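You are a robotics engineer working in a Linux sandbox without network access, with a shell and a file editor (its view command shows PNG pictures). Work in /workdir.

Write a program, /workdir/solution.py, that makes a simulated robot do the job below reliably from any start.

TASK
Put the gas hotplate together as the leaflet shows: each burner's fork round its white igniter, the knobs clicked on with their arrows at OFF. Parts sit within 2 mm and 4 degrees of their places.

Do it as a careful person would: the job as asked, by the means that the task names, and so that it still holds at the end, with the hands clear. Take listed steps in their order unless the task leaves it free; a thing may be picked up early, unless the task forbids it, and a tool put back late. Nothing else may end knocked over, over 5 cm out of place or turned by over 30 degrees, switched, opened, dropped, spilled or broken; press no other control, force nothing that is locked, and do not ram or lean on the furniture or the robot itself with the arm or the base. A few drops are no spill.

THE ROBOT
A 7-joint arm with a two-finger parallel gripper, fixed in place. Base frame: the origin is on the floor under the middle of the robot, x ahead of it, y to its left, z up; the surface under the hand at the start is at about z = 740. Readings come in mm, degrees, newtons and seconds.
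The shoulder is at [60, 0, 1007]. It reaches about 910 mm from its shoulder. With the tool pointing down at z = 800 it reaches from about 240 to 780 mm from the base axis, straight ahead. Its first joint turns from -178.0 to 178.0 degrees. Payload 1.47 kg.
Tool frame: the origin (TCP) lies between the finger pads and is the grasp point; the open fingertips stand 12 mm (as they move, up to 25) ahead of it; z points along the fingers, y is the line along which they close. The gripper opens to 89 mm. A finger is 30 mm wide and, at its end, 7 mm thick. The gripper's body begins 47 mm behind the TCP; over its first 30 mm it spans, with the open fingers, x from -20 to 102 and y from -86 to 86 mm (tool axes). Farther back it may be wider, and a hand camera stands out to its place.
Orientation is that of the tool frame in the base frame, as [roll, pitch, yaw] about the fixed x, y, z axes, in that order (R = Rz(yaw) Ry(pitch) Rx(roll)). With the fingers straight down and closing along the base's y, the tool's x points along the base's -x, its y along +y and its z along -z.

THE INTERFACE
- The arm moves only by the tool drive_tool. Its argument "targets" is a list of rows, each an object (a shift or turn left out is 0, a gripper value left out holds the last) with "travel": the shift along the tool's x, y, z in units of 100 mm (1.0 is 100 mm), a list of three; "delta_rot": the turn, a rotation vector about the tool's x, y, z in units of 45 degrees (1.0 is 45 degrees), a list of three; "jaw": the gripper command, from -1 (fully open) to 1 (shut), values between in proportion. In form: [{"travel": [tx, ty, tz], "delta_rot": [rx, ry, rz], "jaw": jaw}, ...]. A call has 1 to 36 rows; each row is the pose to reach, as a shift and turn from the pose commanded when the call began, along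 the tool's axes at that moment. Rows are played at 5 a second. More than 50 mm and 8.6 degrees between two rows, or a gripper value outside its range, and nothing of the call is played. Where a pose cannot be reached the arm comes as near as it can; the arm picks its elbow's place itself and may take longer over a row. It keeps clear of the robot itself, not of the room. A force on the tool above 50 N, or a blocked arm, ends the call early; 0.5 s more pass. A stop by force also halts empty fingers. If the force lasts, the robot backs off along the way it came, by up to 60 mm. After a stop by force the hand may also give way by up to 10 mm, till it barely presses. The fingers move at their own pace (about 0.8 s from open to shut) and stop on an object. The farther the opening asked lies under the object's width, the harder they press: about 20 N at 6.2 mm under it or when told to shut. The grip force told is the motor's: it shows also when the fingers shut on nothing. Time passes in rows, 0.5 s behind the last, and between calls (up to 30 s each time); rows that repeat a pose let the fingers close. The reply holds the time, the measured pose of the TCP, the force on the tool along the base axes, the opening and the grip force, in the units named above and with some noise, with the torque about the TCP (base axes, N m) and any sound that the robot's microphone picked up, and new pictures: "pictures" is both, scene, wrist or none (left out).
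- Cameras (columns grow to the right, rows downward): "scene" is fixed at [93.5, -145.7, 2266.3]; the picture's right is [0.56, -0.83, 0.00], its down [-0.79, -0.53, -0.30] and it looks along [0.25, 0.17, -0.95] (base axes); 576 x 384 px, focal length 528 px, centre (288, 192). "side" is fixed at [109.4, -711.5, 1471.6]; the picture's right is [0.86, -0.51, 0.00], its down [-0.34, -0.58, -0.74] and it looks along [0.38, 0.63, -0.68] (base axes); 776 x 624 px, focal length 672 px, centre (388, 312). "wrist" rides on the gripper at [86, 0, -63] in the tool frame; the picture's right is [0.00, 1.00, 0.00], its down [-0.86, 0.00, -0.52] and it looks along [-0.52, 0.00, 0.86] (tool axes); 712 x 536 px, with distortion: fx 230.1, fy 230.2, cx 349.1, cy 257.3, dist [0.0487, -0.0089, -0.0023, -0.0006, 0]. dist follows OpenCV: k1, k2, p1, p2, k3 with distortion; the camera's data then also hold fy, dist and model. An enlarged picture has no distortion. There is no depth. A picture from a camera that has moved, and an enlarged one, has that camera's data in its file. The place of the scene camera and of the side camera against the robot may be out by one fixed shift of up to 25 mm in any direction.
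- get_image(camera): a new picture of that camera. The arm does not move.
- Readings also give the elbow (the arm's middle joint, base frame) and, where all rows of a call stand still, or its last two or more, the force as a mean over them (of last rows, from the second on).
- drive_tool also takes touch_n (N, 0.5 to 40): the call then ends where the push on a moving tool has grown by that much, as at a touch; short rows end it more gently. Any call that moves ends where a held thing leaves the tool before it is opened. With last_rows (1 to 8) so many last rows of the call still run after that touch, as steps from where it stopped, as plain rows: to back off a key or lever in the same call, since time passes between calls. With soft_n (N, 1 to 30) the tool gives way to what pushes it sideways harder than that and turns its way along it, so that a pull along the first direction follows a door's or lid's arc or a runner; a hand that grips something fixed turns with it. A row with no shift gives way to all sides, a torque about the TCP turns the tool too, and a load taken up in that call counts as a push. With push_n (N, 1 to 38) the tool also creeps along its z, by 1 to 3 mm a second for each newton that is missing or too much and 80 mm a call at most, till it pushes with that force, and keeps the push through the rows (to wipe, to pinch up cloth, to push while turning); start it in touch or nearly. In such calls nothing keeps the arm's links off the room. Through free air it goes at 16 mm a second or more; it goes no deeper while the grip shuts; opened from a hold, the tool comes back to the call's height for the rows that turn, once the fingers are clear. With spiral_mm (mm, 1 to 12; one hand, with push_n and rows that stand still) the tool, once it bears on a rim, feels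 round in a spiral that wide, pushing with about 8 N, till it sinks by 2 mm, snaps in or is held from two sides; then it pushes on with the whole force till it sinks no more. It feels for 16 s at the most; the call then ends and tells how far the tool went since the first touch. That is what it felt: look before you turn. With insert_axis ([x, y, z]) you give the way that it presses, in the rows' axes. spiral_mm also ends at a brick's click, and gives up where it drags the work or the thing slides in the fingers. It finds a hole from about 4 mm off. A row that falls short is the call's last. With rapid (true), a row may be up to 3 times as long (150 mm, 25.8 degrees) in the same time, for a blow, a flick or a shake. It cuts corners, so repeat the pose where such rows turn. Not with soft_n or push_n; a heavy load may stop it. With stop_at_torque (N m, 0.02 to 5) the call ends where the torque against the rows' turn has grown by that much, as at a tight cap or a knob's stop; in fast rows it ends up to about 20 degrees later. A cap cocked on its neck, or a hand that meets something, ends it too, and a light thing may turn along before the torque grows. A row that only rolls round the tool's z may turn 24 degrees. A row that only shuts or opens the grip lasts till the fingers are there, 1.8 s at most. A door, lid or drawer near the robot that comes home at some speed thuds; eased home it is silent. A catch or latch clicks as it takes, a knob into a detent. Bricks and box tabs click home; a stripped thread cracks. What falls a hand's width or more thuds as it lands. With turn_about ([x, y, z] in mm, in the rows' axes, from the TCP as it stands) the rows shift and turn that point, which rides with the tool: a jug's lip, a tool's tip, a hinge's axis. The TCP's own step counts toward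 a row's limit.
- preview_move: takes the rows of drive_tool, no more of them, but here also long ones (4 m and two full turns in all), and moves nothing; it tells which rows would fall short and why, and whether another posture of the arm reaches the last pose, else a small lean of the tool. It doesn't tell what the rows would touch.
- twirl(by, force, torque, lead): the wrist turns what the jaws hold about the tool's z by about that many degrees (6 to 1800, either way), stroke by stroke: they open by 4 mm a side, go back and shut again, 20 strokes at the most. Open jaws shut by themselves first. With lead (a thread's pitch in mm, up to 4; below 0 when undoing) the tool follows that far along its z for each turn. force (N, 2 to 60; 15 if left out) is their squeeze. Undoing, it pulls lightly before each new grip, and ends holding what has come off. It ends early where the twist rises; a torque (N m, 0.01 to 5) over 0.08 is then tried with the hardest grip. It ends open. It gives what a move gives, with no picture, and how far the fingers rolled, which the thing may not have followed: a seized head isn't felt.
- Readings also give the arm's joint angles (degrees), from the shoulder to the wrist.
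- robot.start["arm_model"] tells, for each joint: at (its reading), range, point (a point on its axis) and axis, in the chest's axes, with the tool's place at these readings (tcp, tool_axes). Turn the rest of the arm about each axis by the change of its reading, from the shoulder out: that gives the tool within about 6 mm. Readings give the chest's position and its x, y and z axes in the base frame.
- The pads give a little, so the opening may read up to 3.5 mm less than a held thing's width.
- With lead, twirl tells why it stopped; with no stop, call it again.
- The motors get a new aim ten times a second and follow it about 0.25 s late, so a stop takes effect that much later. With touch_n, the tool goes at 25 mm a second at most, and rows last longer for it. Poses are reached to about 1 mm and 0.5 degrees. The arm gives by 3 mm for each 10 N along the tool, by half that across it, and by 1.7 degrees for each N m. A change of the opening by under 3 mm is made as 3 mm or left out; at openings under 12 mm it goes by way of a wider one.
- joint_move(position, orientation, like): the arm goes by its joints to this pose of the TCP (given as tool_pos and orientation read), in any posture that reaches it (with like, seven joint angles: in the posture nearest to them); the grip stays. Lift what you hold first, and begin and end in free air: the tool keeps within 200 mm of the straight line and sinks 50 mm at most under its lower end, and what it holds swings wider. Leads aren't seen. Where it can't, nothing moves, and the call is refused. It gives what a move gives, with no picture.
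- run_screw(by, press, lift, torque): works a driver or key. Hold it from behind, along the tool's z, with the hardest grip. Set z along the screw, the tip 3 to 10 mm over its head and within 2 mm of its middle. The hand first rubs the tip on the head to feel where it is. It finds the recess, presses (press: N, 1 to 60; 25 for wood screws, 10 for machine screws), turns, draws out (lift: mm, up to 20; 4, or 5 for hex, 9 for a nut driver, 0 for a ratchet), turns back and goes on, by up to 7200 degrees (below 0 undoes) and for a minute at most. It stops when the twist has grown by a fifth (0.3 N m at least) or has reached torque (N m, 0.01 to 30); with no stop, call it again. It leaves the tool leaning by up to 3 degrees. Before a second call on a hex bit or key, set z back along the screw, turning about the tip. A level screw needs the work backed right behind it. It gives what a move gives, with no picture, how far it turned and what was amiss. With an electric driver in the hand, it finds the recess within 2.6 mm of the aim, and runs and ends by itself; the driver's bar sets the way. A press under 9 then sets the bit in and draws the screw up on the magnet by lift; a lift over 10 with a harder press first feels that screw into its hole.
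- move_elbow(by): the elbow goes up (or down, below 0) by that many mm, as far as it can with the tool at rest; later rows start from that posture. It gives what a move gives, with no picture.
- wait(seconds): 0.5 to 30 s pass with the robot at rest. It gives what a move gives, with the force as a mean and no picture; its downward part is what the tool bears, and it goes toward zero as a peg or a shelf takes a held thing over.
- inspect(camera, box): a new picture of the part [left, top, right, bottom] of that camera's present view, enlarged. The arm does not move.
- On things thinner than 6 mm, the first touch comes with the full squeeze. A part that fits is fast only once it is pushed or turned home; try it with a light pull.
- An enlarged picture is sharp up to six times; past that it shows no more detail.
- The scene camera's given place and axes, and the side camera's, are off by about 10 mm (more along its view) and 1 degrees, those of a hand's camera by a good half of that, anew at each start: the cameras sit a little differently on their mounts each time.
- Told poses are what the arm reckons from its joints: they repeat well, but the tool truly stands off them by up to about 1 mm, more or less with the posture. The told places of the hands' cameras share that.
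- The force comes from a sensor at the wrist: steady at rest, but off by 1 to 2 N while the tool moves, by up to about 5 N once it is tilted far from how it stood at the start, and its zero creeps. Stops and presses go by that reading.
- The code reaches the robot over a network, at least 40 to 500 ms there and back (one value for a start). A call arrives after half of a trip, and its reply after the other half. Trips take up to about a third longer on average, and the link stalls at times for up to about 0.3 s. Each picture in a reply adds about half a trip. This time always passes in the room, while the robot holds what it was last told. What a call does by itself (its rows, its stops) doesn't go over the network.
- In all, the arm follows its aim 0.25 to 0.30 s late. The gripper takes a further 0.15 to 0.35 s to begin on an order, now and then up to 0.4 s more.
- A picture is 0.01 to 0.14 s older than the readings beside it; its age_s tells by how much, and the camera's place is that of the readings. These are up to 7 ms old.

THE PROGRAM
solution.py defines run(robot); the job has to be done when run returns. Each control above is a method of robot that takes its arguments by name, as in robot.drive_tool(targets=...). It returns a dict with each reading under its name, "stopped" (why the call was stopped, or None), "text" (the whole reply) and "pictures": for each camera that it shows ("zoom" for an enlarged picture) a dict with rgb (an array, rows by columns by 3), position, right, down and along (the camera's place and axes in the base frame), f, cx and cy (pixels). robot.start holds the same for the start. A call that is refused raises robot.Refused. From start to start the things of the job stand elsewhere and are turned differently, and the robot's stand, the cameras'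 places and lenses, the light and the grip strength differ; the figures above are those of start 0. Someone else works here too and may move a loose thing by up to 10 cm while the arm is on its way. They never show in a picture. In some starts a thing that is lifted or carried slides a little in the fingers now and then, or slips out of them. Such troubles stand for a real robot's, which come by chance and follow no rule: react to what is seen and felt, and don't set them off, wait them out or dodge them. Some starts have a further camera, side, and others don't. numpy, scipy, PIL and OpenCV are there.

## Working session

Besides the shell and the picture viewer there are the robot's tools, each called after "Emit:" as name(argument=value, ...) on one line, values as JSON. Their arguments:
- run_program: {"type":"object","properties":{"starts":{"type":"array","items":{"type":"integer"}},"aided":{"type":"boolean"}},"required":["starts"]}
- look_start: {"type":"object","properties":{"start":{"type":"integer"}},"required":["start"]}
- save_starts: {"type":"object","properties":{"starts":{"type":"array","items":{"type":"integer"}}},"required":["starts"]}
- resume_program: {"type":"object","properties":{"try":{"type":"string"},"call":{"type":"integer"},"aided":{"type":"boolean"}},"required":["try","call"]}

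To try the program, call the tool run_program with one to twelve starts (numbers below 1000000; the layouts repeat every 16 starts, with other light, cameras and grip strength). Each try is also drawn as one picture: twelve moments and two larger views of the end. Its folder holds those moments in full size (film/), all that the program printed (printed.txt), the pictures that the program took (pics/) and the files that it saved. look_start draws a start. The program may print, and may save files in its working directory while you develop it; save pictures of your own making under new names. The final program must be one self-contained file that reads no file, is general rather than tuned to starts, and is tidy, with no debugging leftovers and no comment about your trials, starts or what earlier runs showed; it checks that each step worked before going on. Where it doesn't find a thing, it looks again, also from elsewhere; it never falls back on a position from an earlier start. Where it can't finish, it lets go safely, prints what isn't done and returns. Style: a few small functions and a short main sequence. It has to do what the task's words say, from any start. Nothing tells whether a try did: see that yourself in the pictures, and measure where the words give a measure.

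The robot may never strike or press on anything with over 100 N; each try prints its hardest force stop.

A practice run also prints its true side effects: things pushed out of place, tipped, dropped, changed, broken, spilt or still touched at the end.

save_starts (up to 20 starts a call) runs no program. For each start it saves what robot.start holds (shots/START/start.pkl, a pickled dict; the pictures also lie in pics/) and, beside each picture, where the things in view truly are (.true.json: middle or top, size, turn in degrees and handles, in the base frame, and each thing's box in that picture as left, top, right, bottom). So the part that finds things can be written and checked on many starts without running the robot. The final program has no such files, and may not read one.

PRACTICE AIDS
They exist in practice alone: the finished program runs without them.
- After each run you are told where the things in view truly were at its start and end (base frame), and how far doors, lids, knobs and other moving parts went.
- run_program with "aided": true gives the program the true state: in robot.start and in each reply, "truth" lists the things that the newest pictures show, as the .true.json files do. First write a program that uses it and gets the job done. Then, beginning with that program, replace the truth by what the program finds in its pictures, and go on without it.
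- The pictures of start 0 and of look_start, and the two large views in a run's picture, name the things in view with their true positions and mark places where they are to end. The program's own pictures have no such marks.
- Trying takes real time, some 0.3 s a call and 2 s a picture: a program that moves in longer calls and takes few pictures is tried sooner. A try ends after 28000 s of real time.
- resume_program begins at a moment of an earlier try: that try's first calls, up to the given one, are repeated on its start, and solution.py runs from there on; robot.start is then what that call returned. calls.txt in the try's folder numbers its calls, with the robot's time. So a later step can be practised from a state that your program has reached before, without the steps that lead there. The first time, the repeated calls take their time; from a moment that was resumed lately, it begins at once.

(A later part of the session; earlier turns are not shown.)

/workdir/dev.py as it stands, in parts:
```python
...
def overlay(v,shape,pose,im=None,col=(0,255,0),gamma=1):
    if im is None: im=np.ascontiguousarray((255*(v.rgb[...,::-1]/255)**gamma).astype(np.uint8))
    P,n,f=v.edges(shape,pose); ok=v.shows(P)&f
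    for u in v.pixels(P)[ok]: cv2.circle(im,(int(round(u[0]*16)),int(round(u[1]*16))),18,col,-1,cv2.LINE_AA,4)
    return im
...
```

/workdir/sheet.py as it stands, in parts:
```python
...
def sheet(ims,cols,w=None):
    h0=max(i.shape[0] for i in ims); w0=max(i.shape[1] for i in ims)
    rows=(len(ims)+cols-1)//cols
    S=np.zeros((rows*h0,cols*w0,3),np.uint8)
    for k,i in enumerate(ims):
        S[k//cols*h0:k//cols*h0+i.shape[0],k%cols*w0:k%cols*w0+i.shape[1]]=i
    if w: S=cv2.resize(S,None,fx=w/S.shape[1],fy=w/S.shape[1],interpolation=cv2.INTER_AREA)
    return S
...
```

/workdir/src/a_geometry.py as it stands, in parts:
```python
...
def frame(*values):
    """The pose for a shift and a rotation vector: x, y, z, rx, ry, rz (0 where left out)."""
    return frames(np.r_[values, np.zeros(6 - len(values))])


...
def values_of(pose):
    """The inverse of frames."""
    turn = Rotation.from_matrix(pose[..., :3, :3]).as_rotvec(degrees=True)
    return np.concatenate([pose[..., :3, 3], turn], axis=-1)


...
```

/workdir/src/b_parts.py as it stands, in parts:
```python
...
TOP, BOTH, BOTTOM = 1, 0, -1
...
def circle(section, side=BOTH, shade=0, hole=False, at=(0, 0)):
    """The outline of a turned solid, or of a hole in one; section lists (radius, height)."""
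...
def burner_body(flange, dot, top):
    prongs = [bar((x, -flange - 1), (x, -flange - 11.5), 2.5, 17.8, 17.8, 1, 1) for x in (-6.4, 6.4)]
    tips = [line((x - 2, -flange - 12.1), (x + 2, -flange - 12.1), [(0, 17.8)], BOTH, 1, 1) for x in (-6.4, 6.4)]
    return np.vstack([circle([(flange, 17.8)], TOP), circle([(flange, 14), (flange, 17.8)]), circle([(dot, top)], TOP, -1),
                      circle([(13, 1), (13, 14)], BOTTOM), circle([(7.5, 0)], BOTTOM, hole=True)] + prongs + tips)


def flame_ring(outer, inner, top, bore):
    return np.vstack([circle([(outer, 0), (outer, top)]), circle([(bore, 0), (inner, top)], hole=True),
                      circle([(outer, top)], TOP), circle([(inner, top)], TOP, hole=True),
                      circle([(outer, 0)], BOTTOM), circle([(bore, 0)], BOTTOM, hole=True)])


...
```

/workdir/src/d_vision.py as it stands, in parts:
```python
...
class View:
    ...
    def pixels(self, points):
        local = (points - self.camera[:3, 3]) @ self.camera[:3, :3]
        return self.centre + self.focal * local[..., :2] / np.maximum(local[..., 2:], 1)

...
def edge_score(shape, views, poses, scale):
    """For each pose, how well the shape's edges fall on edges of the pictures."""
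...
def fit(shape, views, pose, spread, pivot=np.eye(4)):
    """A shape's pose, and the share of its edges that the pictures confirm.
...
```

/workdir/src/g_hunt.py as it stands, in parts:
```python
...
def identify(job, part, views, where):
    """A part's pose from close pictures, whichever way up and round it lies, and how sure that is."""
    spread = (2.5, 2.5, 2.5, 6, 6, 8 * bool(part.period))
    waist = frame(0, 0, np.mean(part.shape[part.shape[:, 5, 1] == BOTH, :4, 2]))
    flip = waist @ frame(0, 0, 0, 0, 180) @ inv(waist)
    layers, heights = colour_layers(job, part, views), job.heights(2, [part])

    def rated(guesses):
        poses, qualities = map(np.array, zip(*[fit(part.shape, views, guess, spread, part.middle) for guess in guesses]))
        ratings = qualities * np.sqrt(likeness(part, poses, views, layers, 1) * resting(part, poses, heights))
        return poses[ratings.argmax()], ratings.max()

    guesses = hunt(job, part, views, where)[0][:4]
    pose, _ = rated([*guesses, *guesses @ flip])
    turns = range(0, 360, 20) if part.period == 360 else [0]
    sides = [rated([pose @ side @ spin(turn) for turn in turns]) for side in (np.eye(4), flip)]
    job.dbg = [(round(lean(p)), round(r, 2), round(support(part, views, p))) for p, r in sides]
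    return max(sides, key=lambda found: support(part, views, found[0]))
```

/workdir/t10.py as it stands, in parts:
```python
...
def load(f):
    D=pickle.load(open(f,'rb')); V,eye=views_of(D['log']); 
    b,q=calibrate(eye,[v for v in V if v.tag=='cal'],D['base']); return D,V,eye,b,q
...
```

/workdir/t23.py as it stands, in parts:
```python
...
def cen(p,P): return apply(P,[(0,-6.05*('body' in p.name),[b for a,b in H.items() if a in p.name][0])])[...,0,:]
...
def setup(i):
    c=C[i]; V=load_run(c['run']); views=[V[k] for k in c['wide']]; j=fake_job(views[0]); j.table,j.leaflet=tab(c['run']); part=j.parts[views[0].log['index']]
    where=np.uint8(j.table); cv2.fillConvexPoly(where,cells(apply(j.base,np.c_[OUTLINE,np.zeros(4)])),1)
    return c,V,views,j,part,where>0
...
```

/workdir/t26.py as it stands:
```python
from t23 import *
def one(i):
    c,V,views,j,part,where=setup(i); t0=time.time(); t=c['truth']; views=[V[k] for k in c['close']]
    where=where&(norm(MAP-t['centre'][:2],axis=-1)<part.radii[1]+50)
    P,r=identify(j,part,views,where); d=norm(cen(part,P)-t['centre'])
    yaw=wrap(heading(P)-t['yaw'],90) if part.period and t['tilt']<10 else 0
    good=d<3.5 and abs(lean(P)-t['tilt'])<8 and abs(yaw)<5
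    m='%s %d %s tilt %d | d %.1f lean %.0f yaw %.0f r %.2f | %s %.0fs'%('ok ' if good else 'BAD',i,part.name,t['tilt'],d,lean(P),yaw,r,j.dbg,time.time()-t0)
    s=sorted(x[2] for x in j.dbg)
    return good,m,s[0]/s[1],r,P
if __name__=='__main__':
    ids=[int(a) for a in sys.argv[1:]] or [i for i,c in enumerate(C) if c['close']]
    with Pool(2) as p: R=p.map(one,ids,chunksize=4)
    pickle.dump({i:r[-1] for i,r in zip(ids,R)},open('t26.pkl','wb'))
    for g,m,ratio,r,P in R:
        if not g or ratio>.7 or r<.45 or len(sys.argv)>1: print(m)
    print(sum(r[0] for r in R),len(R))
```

View /workdir/v/a.png

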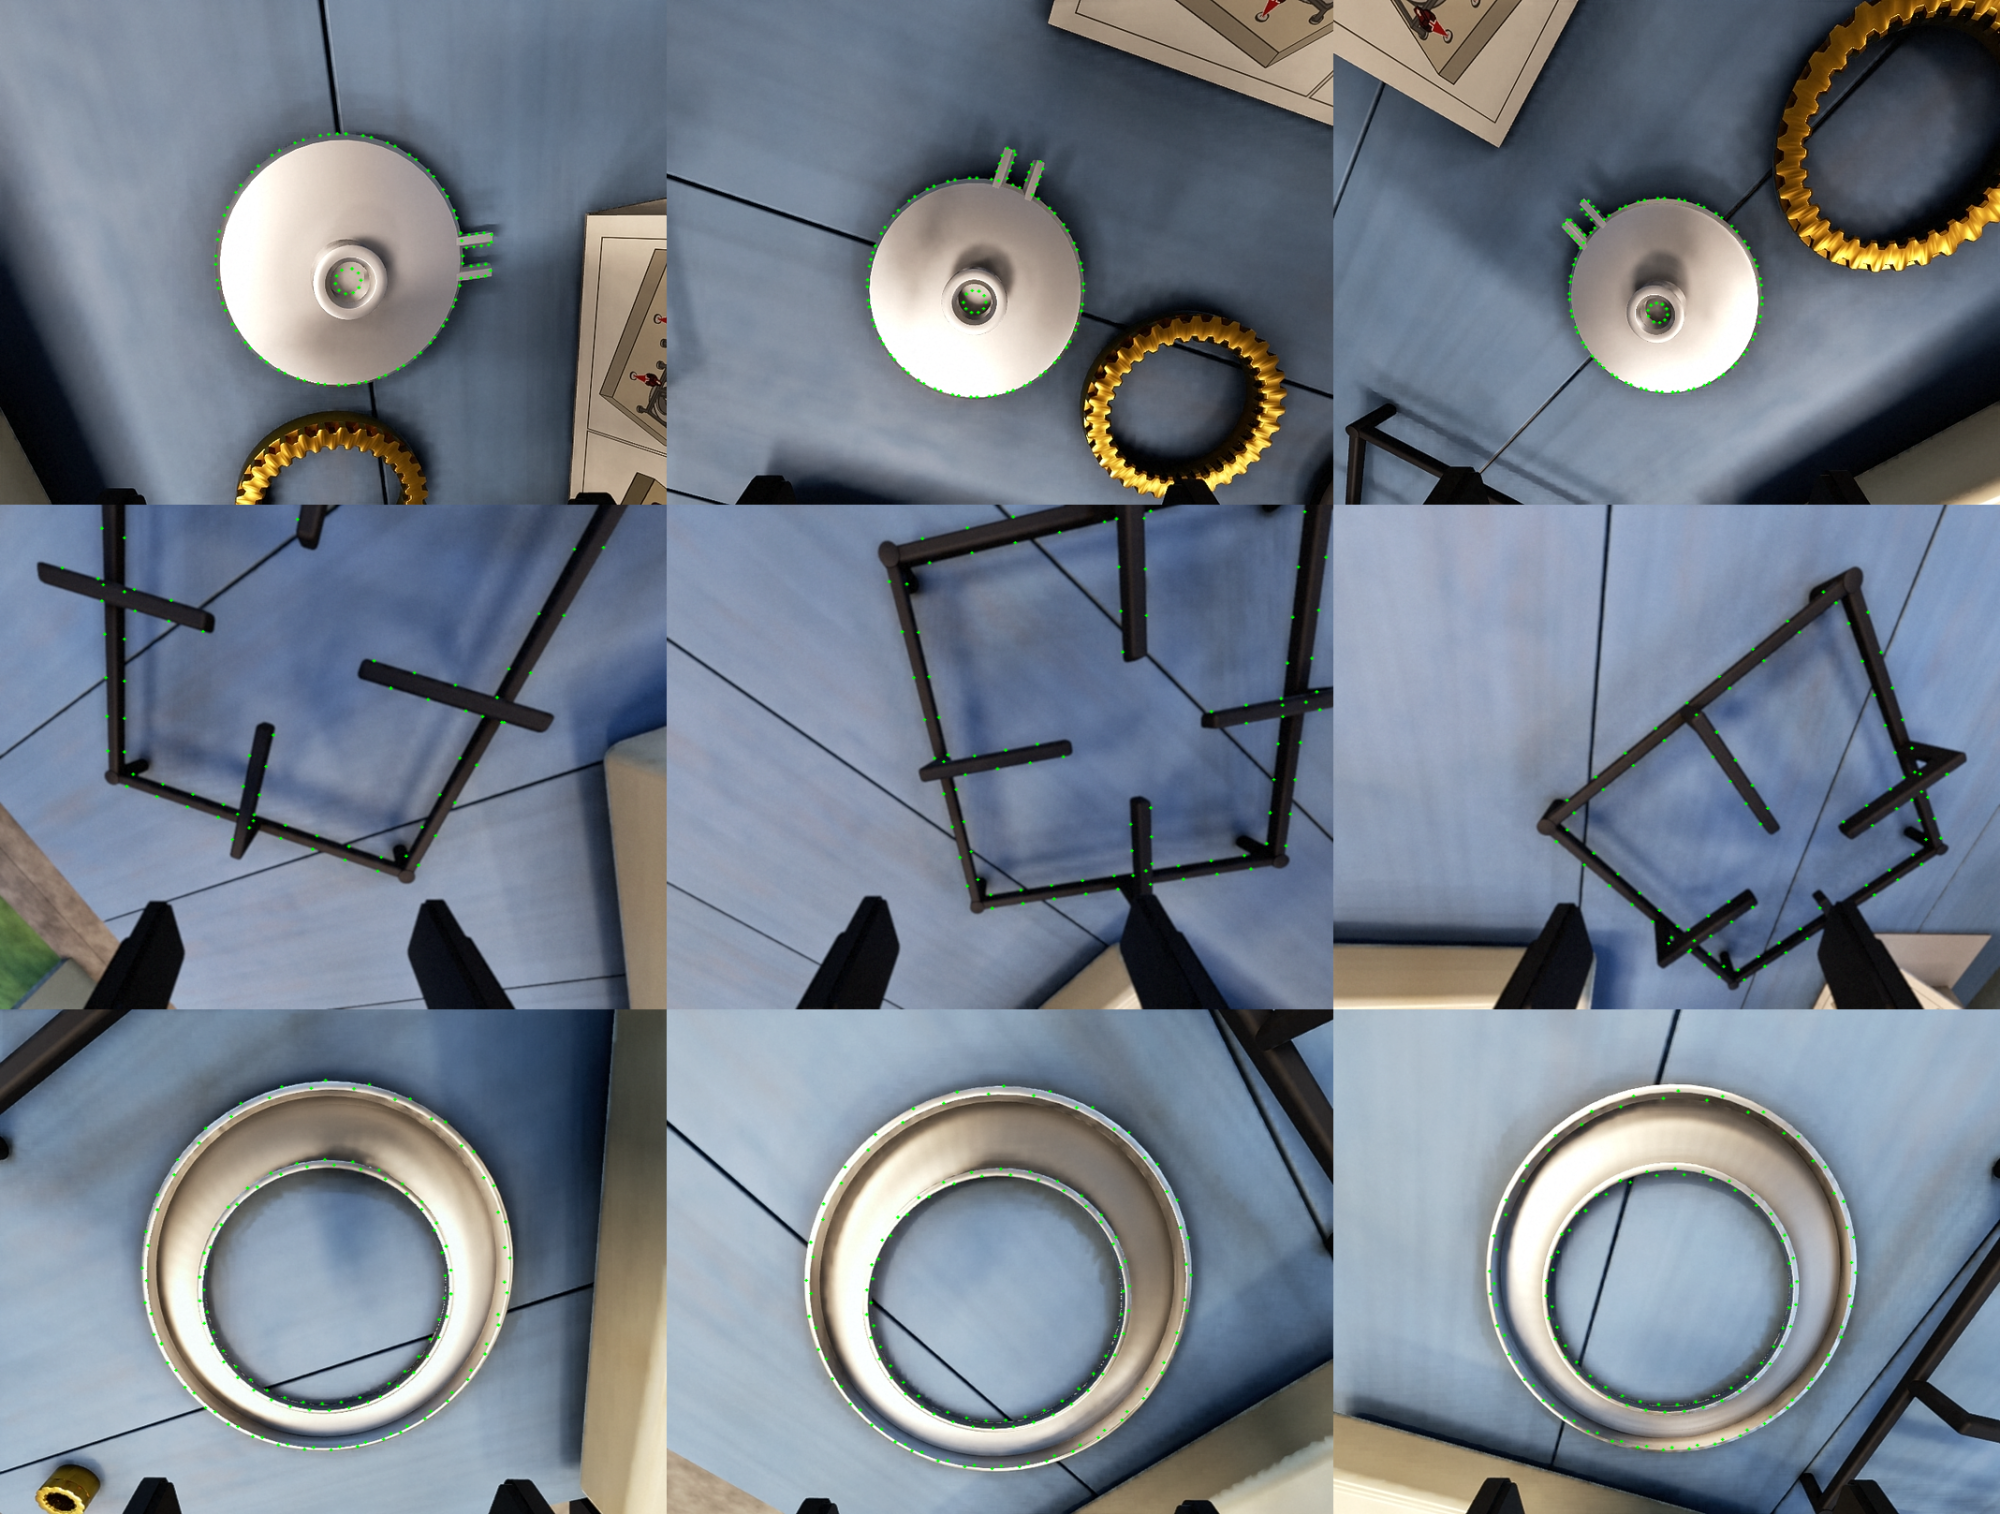

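```bash
cd /workdir && export OMP_NUM_THREADS=1 OPENBLAS_NUM_THREADS=1 && python - <<'E'
s=open('src/b_parts.py').read()
old=s[s.index("    return np.vstack([circle([(flange, 17.8)], TOP)"):s.index("def flame_ring")]
new='''    upper = [circle([(flange, 17.8)], TOP), circle([(dot, top)], TOP, -1)]
    lower = [circle([(flange, 14)], BOTTOM), circle([(13, 1), (13, 14)], BOTTOM), circle([(7.5, 0)], BOTTOM, 1, hole=True)]
    return np.vstack([circle([(flange, 14), (flange, 17.8)])] + upper + lower + prongs + tips)


'''
s=s.replace(old,new)
open('src/b_parts.py','w').write(s)
s=open('src/g_hunt.py').read()
s=s.replace("round(r, 2)","round(float(r), 2)")
open('src/g_hunt.py','w').write(s)
E
python t26.py 55 2 3 20 36 21 38 82 84 6 61 47 ; python t21.py
```

```text
BAD 55 large burner body tilt 180 | d 3.9 lean 179 yaw 0 r 0.66 | [(2, 0.77, 274), (179, 0.66, 294)] 21s
ok  2 large burner body tilt 0 | d 1.5 lean 0 yaw -0 r 1.21 | [(0, 1.21, 524), (179, 0.85, 362)] 22s
ok  3 large burner body tilt 0 | d 0.9 lean 0 yaw 0 r 0.92 | [(0, 0.92, 505), (179, 0.66, 358)] 23s
ok  20 large burner body tilt 27 | d 0.1 lean 27 yaw 0 r 0.87 | [(27, 0.87, 472), (153, 0.6, 311)] 25s
ok  36 large burner body tilt 0 | d 2.1 lean 0 yaw -0 r 1.20 | [(0, 1.2, 564), (180, 0.75, 369)] 22s
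ok  21 small burner body tilt 0 | d 0.3 lean 0 yaw 0 r 0.94 | [(0, 0.94, 459), (178, 0.57, 260)] 19s
ok  38 small burner body tilt 47 | d 2.1 lean 47 yaw 0 r 0.70 | [(47, 0.7, 348), (133, 0.41, 206)] 19s
ok  82 small burner body tilt 0 | d 1.2 lean 0 yaw -0 r 1.16 | [(0, 1.16, 496), (175, 0.83, 334)] 21s
ok  84 small burner body tilt 24 | d 0.6 lean 25 yaw 0 r 0.55 | [(25, 0.55, 466), (155, 0.38, 306)] 22s
ok  6 large flame ring tilt 180 | d 1.6 lean 180 yaw 0 r 0.71 | [(180, 0.71, 614), (0, 0.7, 134)] 8s
ok  61 inner burner disc tilt 180 | d 0.9 lean 179 yaw 0 r 1.13 | [(179, 1.13, 218), (1, 0.7, 88)] 6s
ok  47 small burner disc tilt 180 | d 2.4 lean 180 yaw 0 r 1.15 | [(180, 1.15, 328), (1, 0.7, 124)] 6s
11 12
large drip ring      table q old 0.56-0.74 new 0.59-0.77 err old 1.4/2.8 new 1.4/2.7 z 2.0 lean 0.0
large drip ring      load  q old 0.71-0.83 new 0.71-0.86 err old 1.1/1.9 new 1.2/2.0 z 2.2 lean 5.3
large drip ring      seat  q old 0.58-0.71 new 0.59-0.72 err old 0.9/1.7 new 0.9/1.7 z 1.9 lean 0.3
small drip ring      table q old 0.58-0.70 new 0.63-0.71 err old 0.9/1.9 new 0.9/1.9 z 1.4 lean 0.0
small drip ring      load  q old 0.72-0.82 new 0.73-0.82 err old 0.9/2.4 new 0.9/2.4 z 1.5 lean 2.0
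small drip ring      seat  q old 0.53-0.72 new 0.54-0.73 err old 0.8/1.3 new 0.8/1.3 z 2.0 lean 1.5
large burner body    table q old 0.92-0.98 new 0.92-0.98 err old 0.9/1.5 new 0.9/1.5 z 2.0 lean 0.0
large burner body    load  q old 0.71-0.93 new 0.71-0.94 err old 0.7/1.2 new 0.8/1.2 z 1.6 lean 0.7
large burner body    seat  q old 0.83-0.97 new 0.84-0.98 err old 0.7/1.1 new 0.7/1.3 z 1.8 lean 0.7
small burner body    table q old 0.89-0.96 new 0.90-0.96 err old 0.7/1.3 new 0.7/1.3 z 1.8 lean 0.3
small burner body    load  q old 0.74-0.97 new 0.75-0.97 err old 0.9/1.6 new 0.9/1.6 z 1.1 lean 1.2
small burner body    seat  q old 0.85-0.97 new 0.86-0.97 err old 0.7/1.2 new 0.7/1.2 z 1.4 lean 0.2
inner flame crown    table q old 0.61-0.76 new 0.63-0.77 err old 0.7/1.6 new 0.7/1.6 z 2.1 lean 1.1
inner flame crown    load  q old 0.62-0.78 new 0.65-0.81 err old 0.6/1.2 new 0.5/1.2 z 1.3 lean 2.2
inner flame crown    seat  q old 0.67-0.81 new 0.67-0.79 err old 0.7/1.2 new 0.7/1.2 z 1.5 lean 1.4
large flame ring     table q old 0.42-0.62 new 0.48-0.63 err old 0.8/1.9 new 0.8/1.9 z 2.4 lean 1.4
large flame ring     load  q old 0.59-0.70 new 0.65-0.70 err old 0.9/1.9 new 0.9/1.8 z 1.6 lean 3.7
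large flame ring     seat  q old 0.58-0.66 new 0.60-0.69 err old 0.8/1.8 new 0.6/1.6 z 1.8 lean 0.5
small flame ring     table q old 0.54-0.71 new 0.61-0.74 err old 0.9/1.8 new 0.9/1.8 z 2.0 lean 0.0
small flame ring     load  q old 0.63-0.78 new 0.66-0.82 err old 0.6/1.3 new 0.5/1.3 z 0.7 lean 2.2
small flame ring     seat  q old 0.63-0.72 new 0.66-0.76 err old 0.8/1.5 new 0.8/1.5 z 0.8 lean 1.9
inner burner disc    table q old 0.84-0.98 new 0.89-0.97 err old 0.7/1.7 new 0.7/1.7 z 1.4 lean 0.0
inner burner disc    load  q old 0.87-0.98 new 0.68-0.76 err old 0.6/1.5 new 0.7/1.5 z 1.2 lean 0.7
inner burner disc    seat  q old 0.95-0.98 new 0.88-0.96 err old 0.7/1.4 new 0.7/1.4 z 1.1 lean 0.2
black ring cap       table q old 0.84-0.93 new 0.76-0.87 err old 0.7/1.6 new 0.7/1.6 z 1.8 lean 0.0
black ring cap       load  q old 0.88-0.93 new 0.76-0.82 err old 0.8/1.4 new 0.8/1.4 z 1.2 lean 3.9
black ring cap       seat  q old 0.79-0.89 new 0.68-0.78 err old 0.7/1.3 new 0.7/1.3 z 1.7 lean 0.5
small burner disc    table q old 0.88-0.97 new 0.85-0.93 err old 0.7/1.6 new 0.7/1.6 z 1.5 lean 0.0
small burner disc    load  q old 0.61-0.85 new 0.50-0.82 err old 0.7/1.1 new 0.7/1.1 z 1.2 lean 0.8
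small burner disc    seat  q old 0.41-0.92 new 0.79-0.89 err old 0.7/1.2 new 0.8/1.2 z 0.8 lean 0.7
large grate          table q old 0.61-0.91 new 0.60-0.93 err old 0.7/1.9 new 0.7/1.8 z 1.7 lean 0.8
large grate          load  q old 0.75-0.85 new 0.78-0.87 err old 0.8/1.4 new 0.8/1.5 z 1.9 lean 2.9
large grate          seat  q old 0.77-0.81 new 0.78-0.83 err old 0.5/1.0 new 0.6/1.0 z 1.5 lean 0.2
small grate          table q old 0.70-0.86 new 0.73-0.87 err old 0.6/1.2 new 0.6/1.2 z 1.7 lean 0.0
small grate          load  q old 0.74-0.85 new 0.78-0.89 err old 0.7/1.5 new 0.7/1.5 z 1.8 lean 0.6
small grate          seat  q old 0.69-0.85 new 0.70-0.84 err old 0.4/0.9 new 0.4/0.9 z 1.6 lean 0.2
red gas knob         table q old 0.31-0.93 new 0.41-0.95 err old 0.9/6.0 new 0.9/6.8 z 3.5 lean 30.2
red gas knob         load  q old 0.88-0.94 new 0.90-0.96 err old 0.5/1.3 new 0.5/1.3 z 2.6 lean 0.6
red gas knob         seat  q old 0.81-0.91 new 0.85-0.93 err old 0.4/1.0 new 0.4/1.1 z 1.2 lean 0.5
```

```bash
cd /workdir && export OMP_NUM_THREADS=1 OPENBLAS_NUM_THREADS=1 && cat > t29.py <<'E'
from t23 import *
R=pickle.load(open('t26.pkl','rb')); ims=[]
i=55
c,V,views,j,part,where=setup(i); views=[V[k] for k in c['close']]
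print(values_of(R[i]), cen(part,R[i]), c['truth'], j.floor)
for sh,name in ((circle([(50,14)]),'f14'),(circle([(13,0)]),'hub13'),(circle([(11.5,0)]),'hub11.5'),(circle([(7.5,0)],hole=True),'bore'),(circle([(8.5,0)],hole=True),'bore')):
    P,q=fit(sh,views,R[i],(2,2,4,1,1,0)); print(name,values_of(inv(R[i])@P),q)
for v in views:
    im=overlay(v,part.shape[::2],R[i],gamma=1.6); u=v.pixels(R[i][:3,3]).astype(int); ims.append(cv2.resize(im[u[1]-180:u[1]+140,u[0]-160:u[0]+160],None,fx=2,fy=2,interpolation=cv2.INTER_CUBIC))
cv2.imwrite('v/a.png',sheet(ims,3,1920))
E
python t29.py
```

```text
[ 732.52  218.62  767.65 -124.82  128.7    -0.96] [738.82 218.45 752.15] {'name': 'large burner body', 'centre': [739.0, 218.0, 756.0], 'size': [100.0, 112.0, 32.0], 'yaw': -92.0, 'tilt': 180, 'foot_top_z': [740.0, 772.0]} 740.585608472268
f14 [-0.    0.04 -0.    0.06  0.01 -0.  ] 0.7273099
hub13 [-1.16 -0.79  5.76  0.09  0.17  0.  ] 0.5158016
hub11.5 [-1.57 -0.93 -2.28 -0.1   0.07  0.  ] 0.5737593
bore [0.   0.58 4.22 0.   0.03 0.  ] 0.52156425
bore [ 0.32  1.05 -5.7  -0.01 -0.01  0.  ] 0.64018136
```

View /workdir/v/a.png

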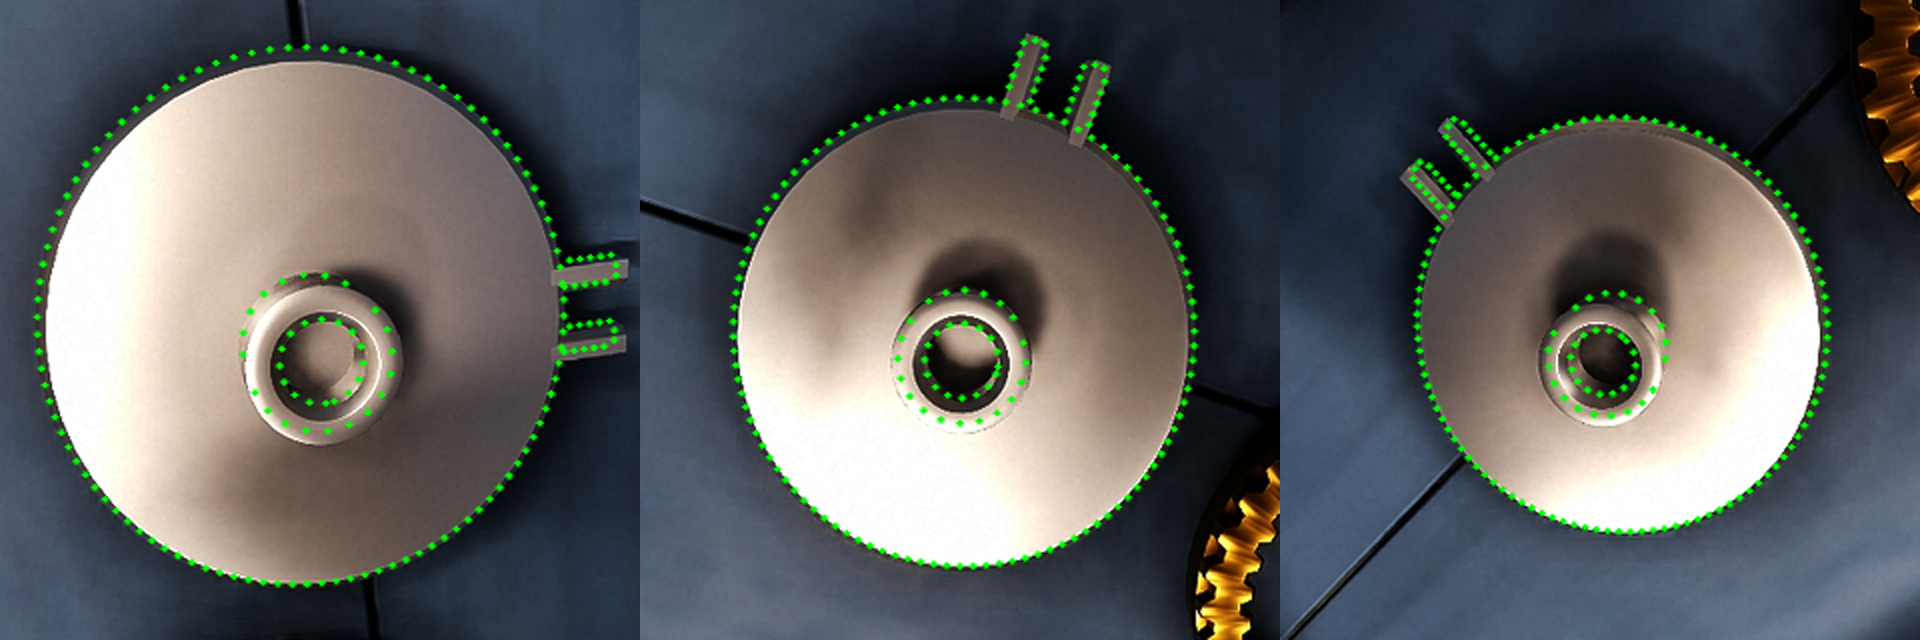

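```bash
cd /workdir && export OMP_NUM_THREADS=1 OPENBLAS_NUM_THREADS=1 && cat > t29.py <<'E'
from t23 import *
R=pickle.load(open('t26.pkl','rb')); ims=[]
i=55
c,V,views,j,part,where=setup(i); views=[V[k] for k in c['close']]
P=R[i].copy(); P[2,3]=772
for rs,zs in ((np.arange(44,52,.5),np.arange(8,22,1)),(np.arange(6,16,.5),np.arange(-2,14,1))):
    T=np.array([[max(edge_score(circle([(r,z)]),views,np.array([frame(dx,dy)@P for dx in(-1,-.5,0,.5,1) for dy in(-1,-.5,0,.5,1)]),.3))/len(circle([(r,z)]))/3 for r in rs] for z in zs])
    print('   ',' '.join('%4.1f'%r for r in rs))
    for z,row in zip(zs,T): print('%3d'%z,' '.join('%4d'%(100*t) for t in row))
E
python t29.py
```

```text
    44.0 44.5 45.0 45.5 46.0 46.5 47.0 47.5 48.0 48.5 49.0 49.5 50.0 50.5 51.0 51.5
  8   22   31   39   43   49   53   52   52   50   45   40   35   32   30   28   27
  9   16   24   35   42   50   56   59   55   55   48   44   37   32   30   28   27
 10   12   18   28   39   47   57   63   59   58   54   47   40   35   31   28   27
 11    9   14   21   32   43   54   66   67   62   59   50   44   37   32   29   27
 12    6   10   16   26   36   48   65   73   66   63   55   48   40   34   30   27
 13    6    7   12   21   30   42   59   74   73   68   60   52   44   37   33   27
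 14    6    7    9   16   26   38   50   72   76   72   66   55   49   40   35   30
 15    6    7    8   11   21   32   44   62   75   73   72   61   53   45   37   32
 16    6    7    8    9   17   26   38   48   68   72   74   70   57   50   41   35
 17    6    7    8    8   14   23   31   42   55   68   72   73   64   54   47   39
 18    6    7    8    8   11   20   27   36   45   58   67   73   70   57   51   43
 19    6    7    8    8   10   18   25   29   38   48   60   68   71   63   54   48
 20    6    7    8    8   10   16   23   27   33   42   53   60   68   66   57   50
 21    6    7    8    8    9   15   21   26   30   37   46   54   59   64   59   52
     6.0  6.5  7.0  7.5  8.0  8.5  9.0  9.5 10.0 10.5 11.0 11.5 12.0 12.5 13.0 13.5 14.0 14.5 15.0 15.5
 -2   43   49   52   53   59   66   66   72   65   62   62   55   54   52   50   49   47   38   36   32
 -1   42   50   52   53   59   66   68   74   66   62   63   57   55   54   53   51   51   39   37   32
  0   42   50   54   55   58   65   70   76   67   62   63   59   56   56   55   52   53   40   38   33
  1   42   50   53   55   59   63   70   77   67   62   63   60   56   56   56   53   54   42   38   34
  2   42   49   52   54   59   62   68   76   67   61   63   61   58   57   56   54   52   44   39   35
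  3   45   47   55   56   58   61   64   72   66   60   62   61   59   57   56   53   51   45   40   36
  4   46   47   54   57   58   61   61   66   66   60   62   62   61   57   56   52   51   46   40   38
  5   47   49   54   55   58   61   59   63   65   61   61   63   62   59   55   53   51   44   41   38
  6   48   50   54   55   57   59   59   61   64   60   59   63   64   60   56   53   50   44   42   39
  7   48   52   55   56   58   58   57   60   63   58   60   62   64   62   56   54   51   45   42   39
  8   52   54   58   57   57   57   56   58   61   58   59   61   64   63   57   55   51   46   43   40
  9   55   54   58   58   57   56   55   56   61   57   59   60   62   62   58   54   52   46   44   41
 10   56   54   62   60   56   56   55   54   60   56   58   60   61   60   57   53   51   47   45   41
 11   56   55   64   61   56   56   53   53   57   56   56   60   60   58   57   54   50   47   45   42
 12   55   56   64   60   57   56   53   53   53   56   57   59   58   58   56   55   51   47   45   44
 13   54   55   61   60   57   57   54   54   52   55   58   58   58   58   57   54   51   47   46   45
```

```bash
cd /workdir && export OMP_NUM_THREADS=1 OPENBLAS_NUM_THREADS=1 && python - <<'E'
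s=open('src/b_parts.py').read()
old=s[s.index("    upper = [circle([(flange, 17.8)], TOP)"):s.index("def flame_ring")]
new='''    upper = [circle([(dot, top)], TOP, -1), circle([(flange, 17.8)], TOP)]
    lower = [circle([(flange - 2, 14)], BOTTOM), circle([(14, 1), (14, 13)], BOTTOM), circle([(9.4, 0)], BOTTOM, hole=True)]
    return np.vstack([circle([(flange - 2, 14), (flange, 16), (flange, 17.8)])] + upper + lower + prongs + tips)


'''
s=s.replace(old,new)
s=s.replace("2.5, 17.8, 17.8, 1, 1)","2.5, 14, 17.8, 1, 1)").replace("[(0, 17.8)], BOTH, 1, 1)","[(0, 14), (0, 17.8)], BOTH, 1, 1)")
open('src/b_parts.py','w').write(s)
E
python t26.py 55 2 3 20 36 21 38 82 84 ; python t21.py body
```

```text
ok  55 large burner body tilt 180 | d 0.7 lean 180 yaw 0 r 0.85 | [(180, 0.85, 405), (6, 0.77, 282)] 24s
ok  2 large burner body tilt 0 | d 1.4 lean 0 yaw -0 r 1.18 | [(0, 1.18, 517), (179, 0.58, 144)] 26s
ok  3 large burner body tilt 0 | d 0.9 lean 0 yaw 0 r 0.86 | [(0, 0.86, 477), (179, 0.38, 107)] 25s
ok  20 large burner body tilt 27 | d 0.1 lean 27 yaw 0 r 0.83 | [(27, 0.83, 448), (153, 0.43, 124)] 25s
ok  36 large burner body tilt 0 | d 2.1 lean 0 yaw -0 r 1.14 | [(0, 1.14, 522), (180, 0.48, 124)] 25s
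ok  21 small burner body tilt 0 | d 0.3 lean 0 yaw -0 r 0.92 | [(0, 0.92, 434), (178, 0.48, 148)] 23s
ok  38 small burner body tilt 47 | d 2.1 lean 47 yaw 0 r 0.64 | [(47, 0.64, 326), (134, 0.25, 99)] 22s
ok  82 small burner body tilt 0 | d 1.1 lean 0 yaw -0 r 1.12 | [(0, 1.12, 462), (179, 0.6, 164)] 21s
ok  84 small burner body tilt 24 | d 0.6 lean 24 yaw 0 r 0.55 | [(24, 0.55, 390), (153, 0.35, 195)] 21s
9 9
large burner body    table q old 0.92-0.98 new 0.92-1.00 err old 0.9/1.5 new 0.9/1.5 z 2.0 lean 0.0
large burner body    load  q old 0.71-0.93 new 0.79-0.93 err old 0.7/1.2 new 0.7/1.1 z 1.7 lean 0.6
large burner body    seat  q old 0.83-0.97 new 0.83-1.00 err old 0.7/1.1 new 0.7/1.1 z 1.8 lean 0.4
small burner body    table q old 0.89-0.96 new 0.82-0.94 err old 0.7/1.3 new 0.7/1.3 z 1.8 lean 0.3
small burner body    load  q old 0.74-0.97 new 0.63-0.93 err old 0.9/1.6 new 0.6/1.1 z 1.4 lean 0.9
small burner body    seat  q old 0.85-0.97 new 0.81-0.92 err old 0.7/1.2 new 0.7/1.2 z 1.5 lean 0.2
```

```bash
cd /workdir && export OMP_NUM_THREADS=1 OPENBLAS_NUM_THREADS=1 && cat dbg/grate.py; ls runs | sed 's/_start.*//' | uniq -c; cat t17.py; python t17.py 017
```

```text
def _run(robot):
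    job=Job(robot); arm=job.arm
    views=look_over_table(job); measure_hotplate(job,views); find_parts(job,views)
    p=job.parts[10]; _J[:]=[job,p.name]
    def tilt():
        job.eye.look(extent(p.shape,p.pose,30)); t=[t for t in robot.last['truth'] if t['name']==p.name][0]
        return t['tilt'],arm.width,arm.reply['gripper_force'],arm.reply['ft_force'][2]
    for kind,r,z,t in [(0,38,50,0),(0,42,50,0),(0,46,50,0),(0,56,50,0),(0,62,50,0),(0,52,52,0),(0,56,47,0),(0,40,55,0),(0,44,50,10),(0,35,50,0)]:
        w=7 if kind==0 else 52
        g=min((spin(a)@frame(r,0,z,0,0,180)@frame(0,0,0,180)@frame(0,0,0,0,t)@frame(0,0,-tip_depth(w)) for a in range(0,360,90)),key=lambda g:abs(wrist_roll(p.pose@g)))
        travel(job,raised(p.pose@g,60),19 if kind==0 else 40); measure(job,p,(6,6,.3,0,0,3)); tool=p.pose@g
        ok=arm.go(raised(tool,22),step=20) and arm.go(tool,step=3,touch_n=5)
        arm.set_fingers(0 if kind==0 else 70); a=tilt()
        arm.follow(between(arm.aim,raised(tool,70),10)+[raised(tool,70)]*3); b=tilt()
        arm.follow([raised(tool,h) for h in (95,120,120,95,70,70)]+[frame(-d)@raised(tool,70) for d in (28,56,56,28,0,0,0,0,0,0,0,0)]); c=tilt()
        print(kind,r,z,t,ok,a,b,c)
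        arm.go(raised(tool,1),step=4); arm.set_fingers(16 if kind==0 else 42); arm.go(raised(tool,60),step=12)
        measure(job,p,(12,12,.3,0,0,3))
      1 002
      1 003
      1 004
      1 005
      1 006
      1 007
      1 008
      2 009
      8 010
      1 011
      2 012
      1 013
      1 014
      6 015
      4 016
     12 017
from dev import *
import sys
# when did things truly move without being the part in work
for d in sorted(glob.glob(f'runs/{sys.argv[1]}*')):
    run=d[5:]; V=load_run(run); last={}; print('--',run)
    for v in V:
        for t in v.log['truth'] or []:
            if 'knob' in t['name']: continue
            c=np.array(t['centre']); n=t['name']
            if n in last and norm(c-last[n][0])>1.5 and n not in (v.log['part'],last[n][2]): print('  ',n,last[n][0],'->',c,'between',last[n][1],v.n,v.log['part'],v.tag)
            last[n]=(c,v.n,v.log['part'])
-- 017_start100
   large flame ring [467. 195. 834.] -> [469. 195. 834.] between 112 113 large grate find_nearby
   black ring cap [467. 195. 843.] -> [470. 195. 843.] between 112 113 large grate find_nearby
-- 017_start101
   hotplate base [418.  79. 789.] -> [422.  72. 789.] between 11 12 large drip ring find_nearby
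-- 017_start102
   inner burner disc [450. 133. 847.] -> [449. 135. 847.] between 45 46 black ring cap measure
-- 017_start103
   inner flame crown [473. 181. 836.] -> [474. 179. 836.] between 45 46 black ring cap measure
   inner burner disc [474. 181. 847.] -> [474. 179. 847.] between 45 46 black ring cap measure
-- 017_start104
-- 017_start105
   inner burner disc [473. 181. 847.] -> [473. 179. 847.] between 52 53 black ring cap measure
-- 017_start106
-- 017_start107
   inner burner disc [474.  81. 847.] -> [474.  79. 847.] between 38 39 black ring cap measure
-- 017_start108
-- 017_start109
   inner burner disc [502. 146. 853.] -> [501. 152. 853.] between 52 53 black ring cap measure
-- 017_start110
   inner burner disc [458. 180. 847.] -> [460. 178. 847.] between 38 39 black ring cap measure
-- 017_start111
```

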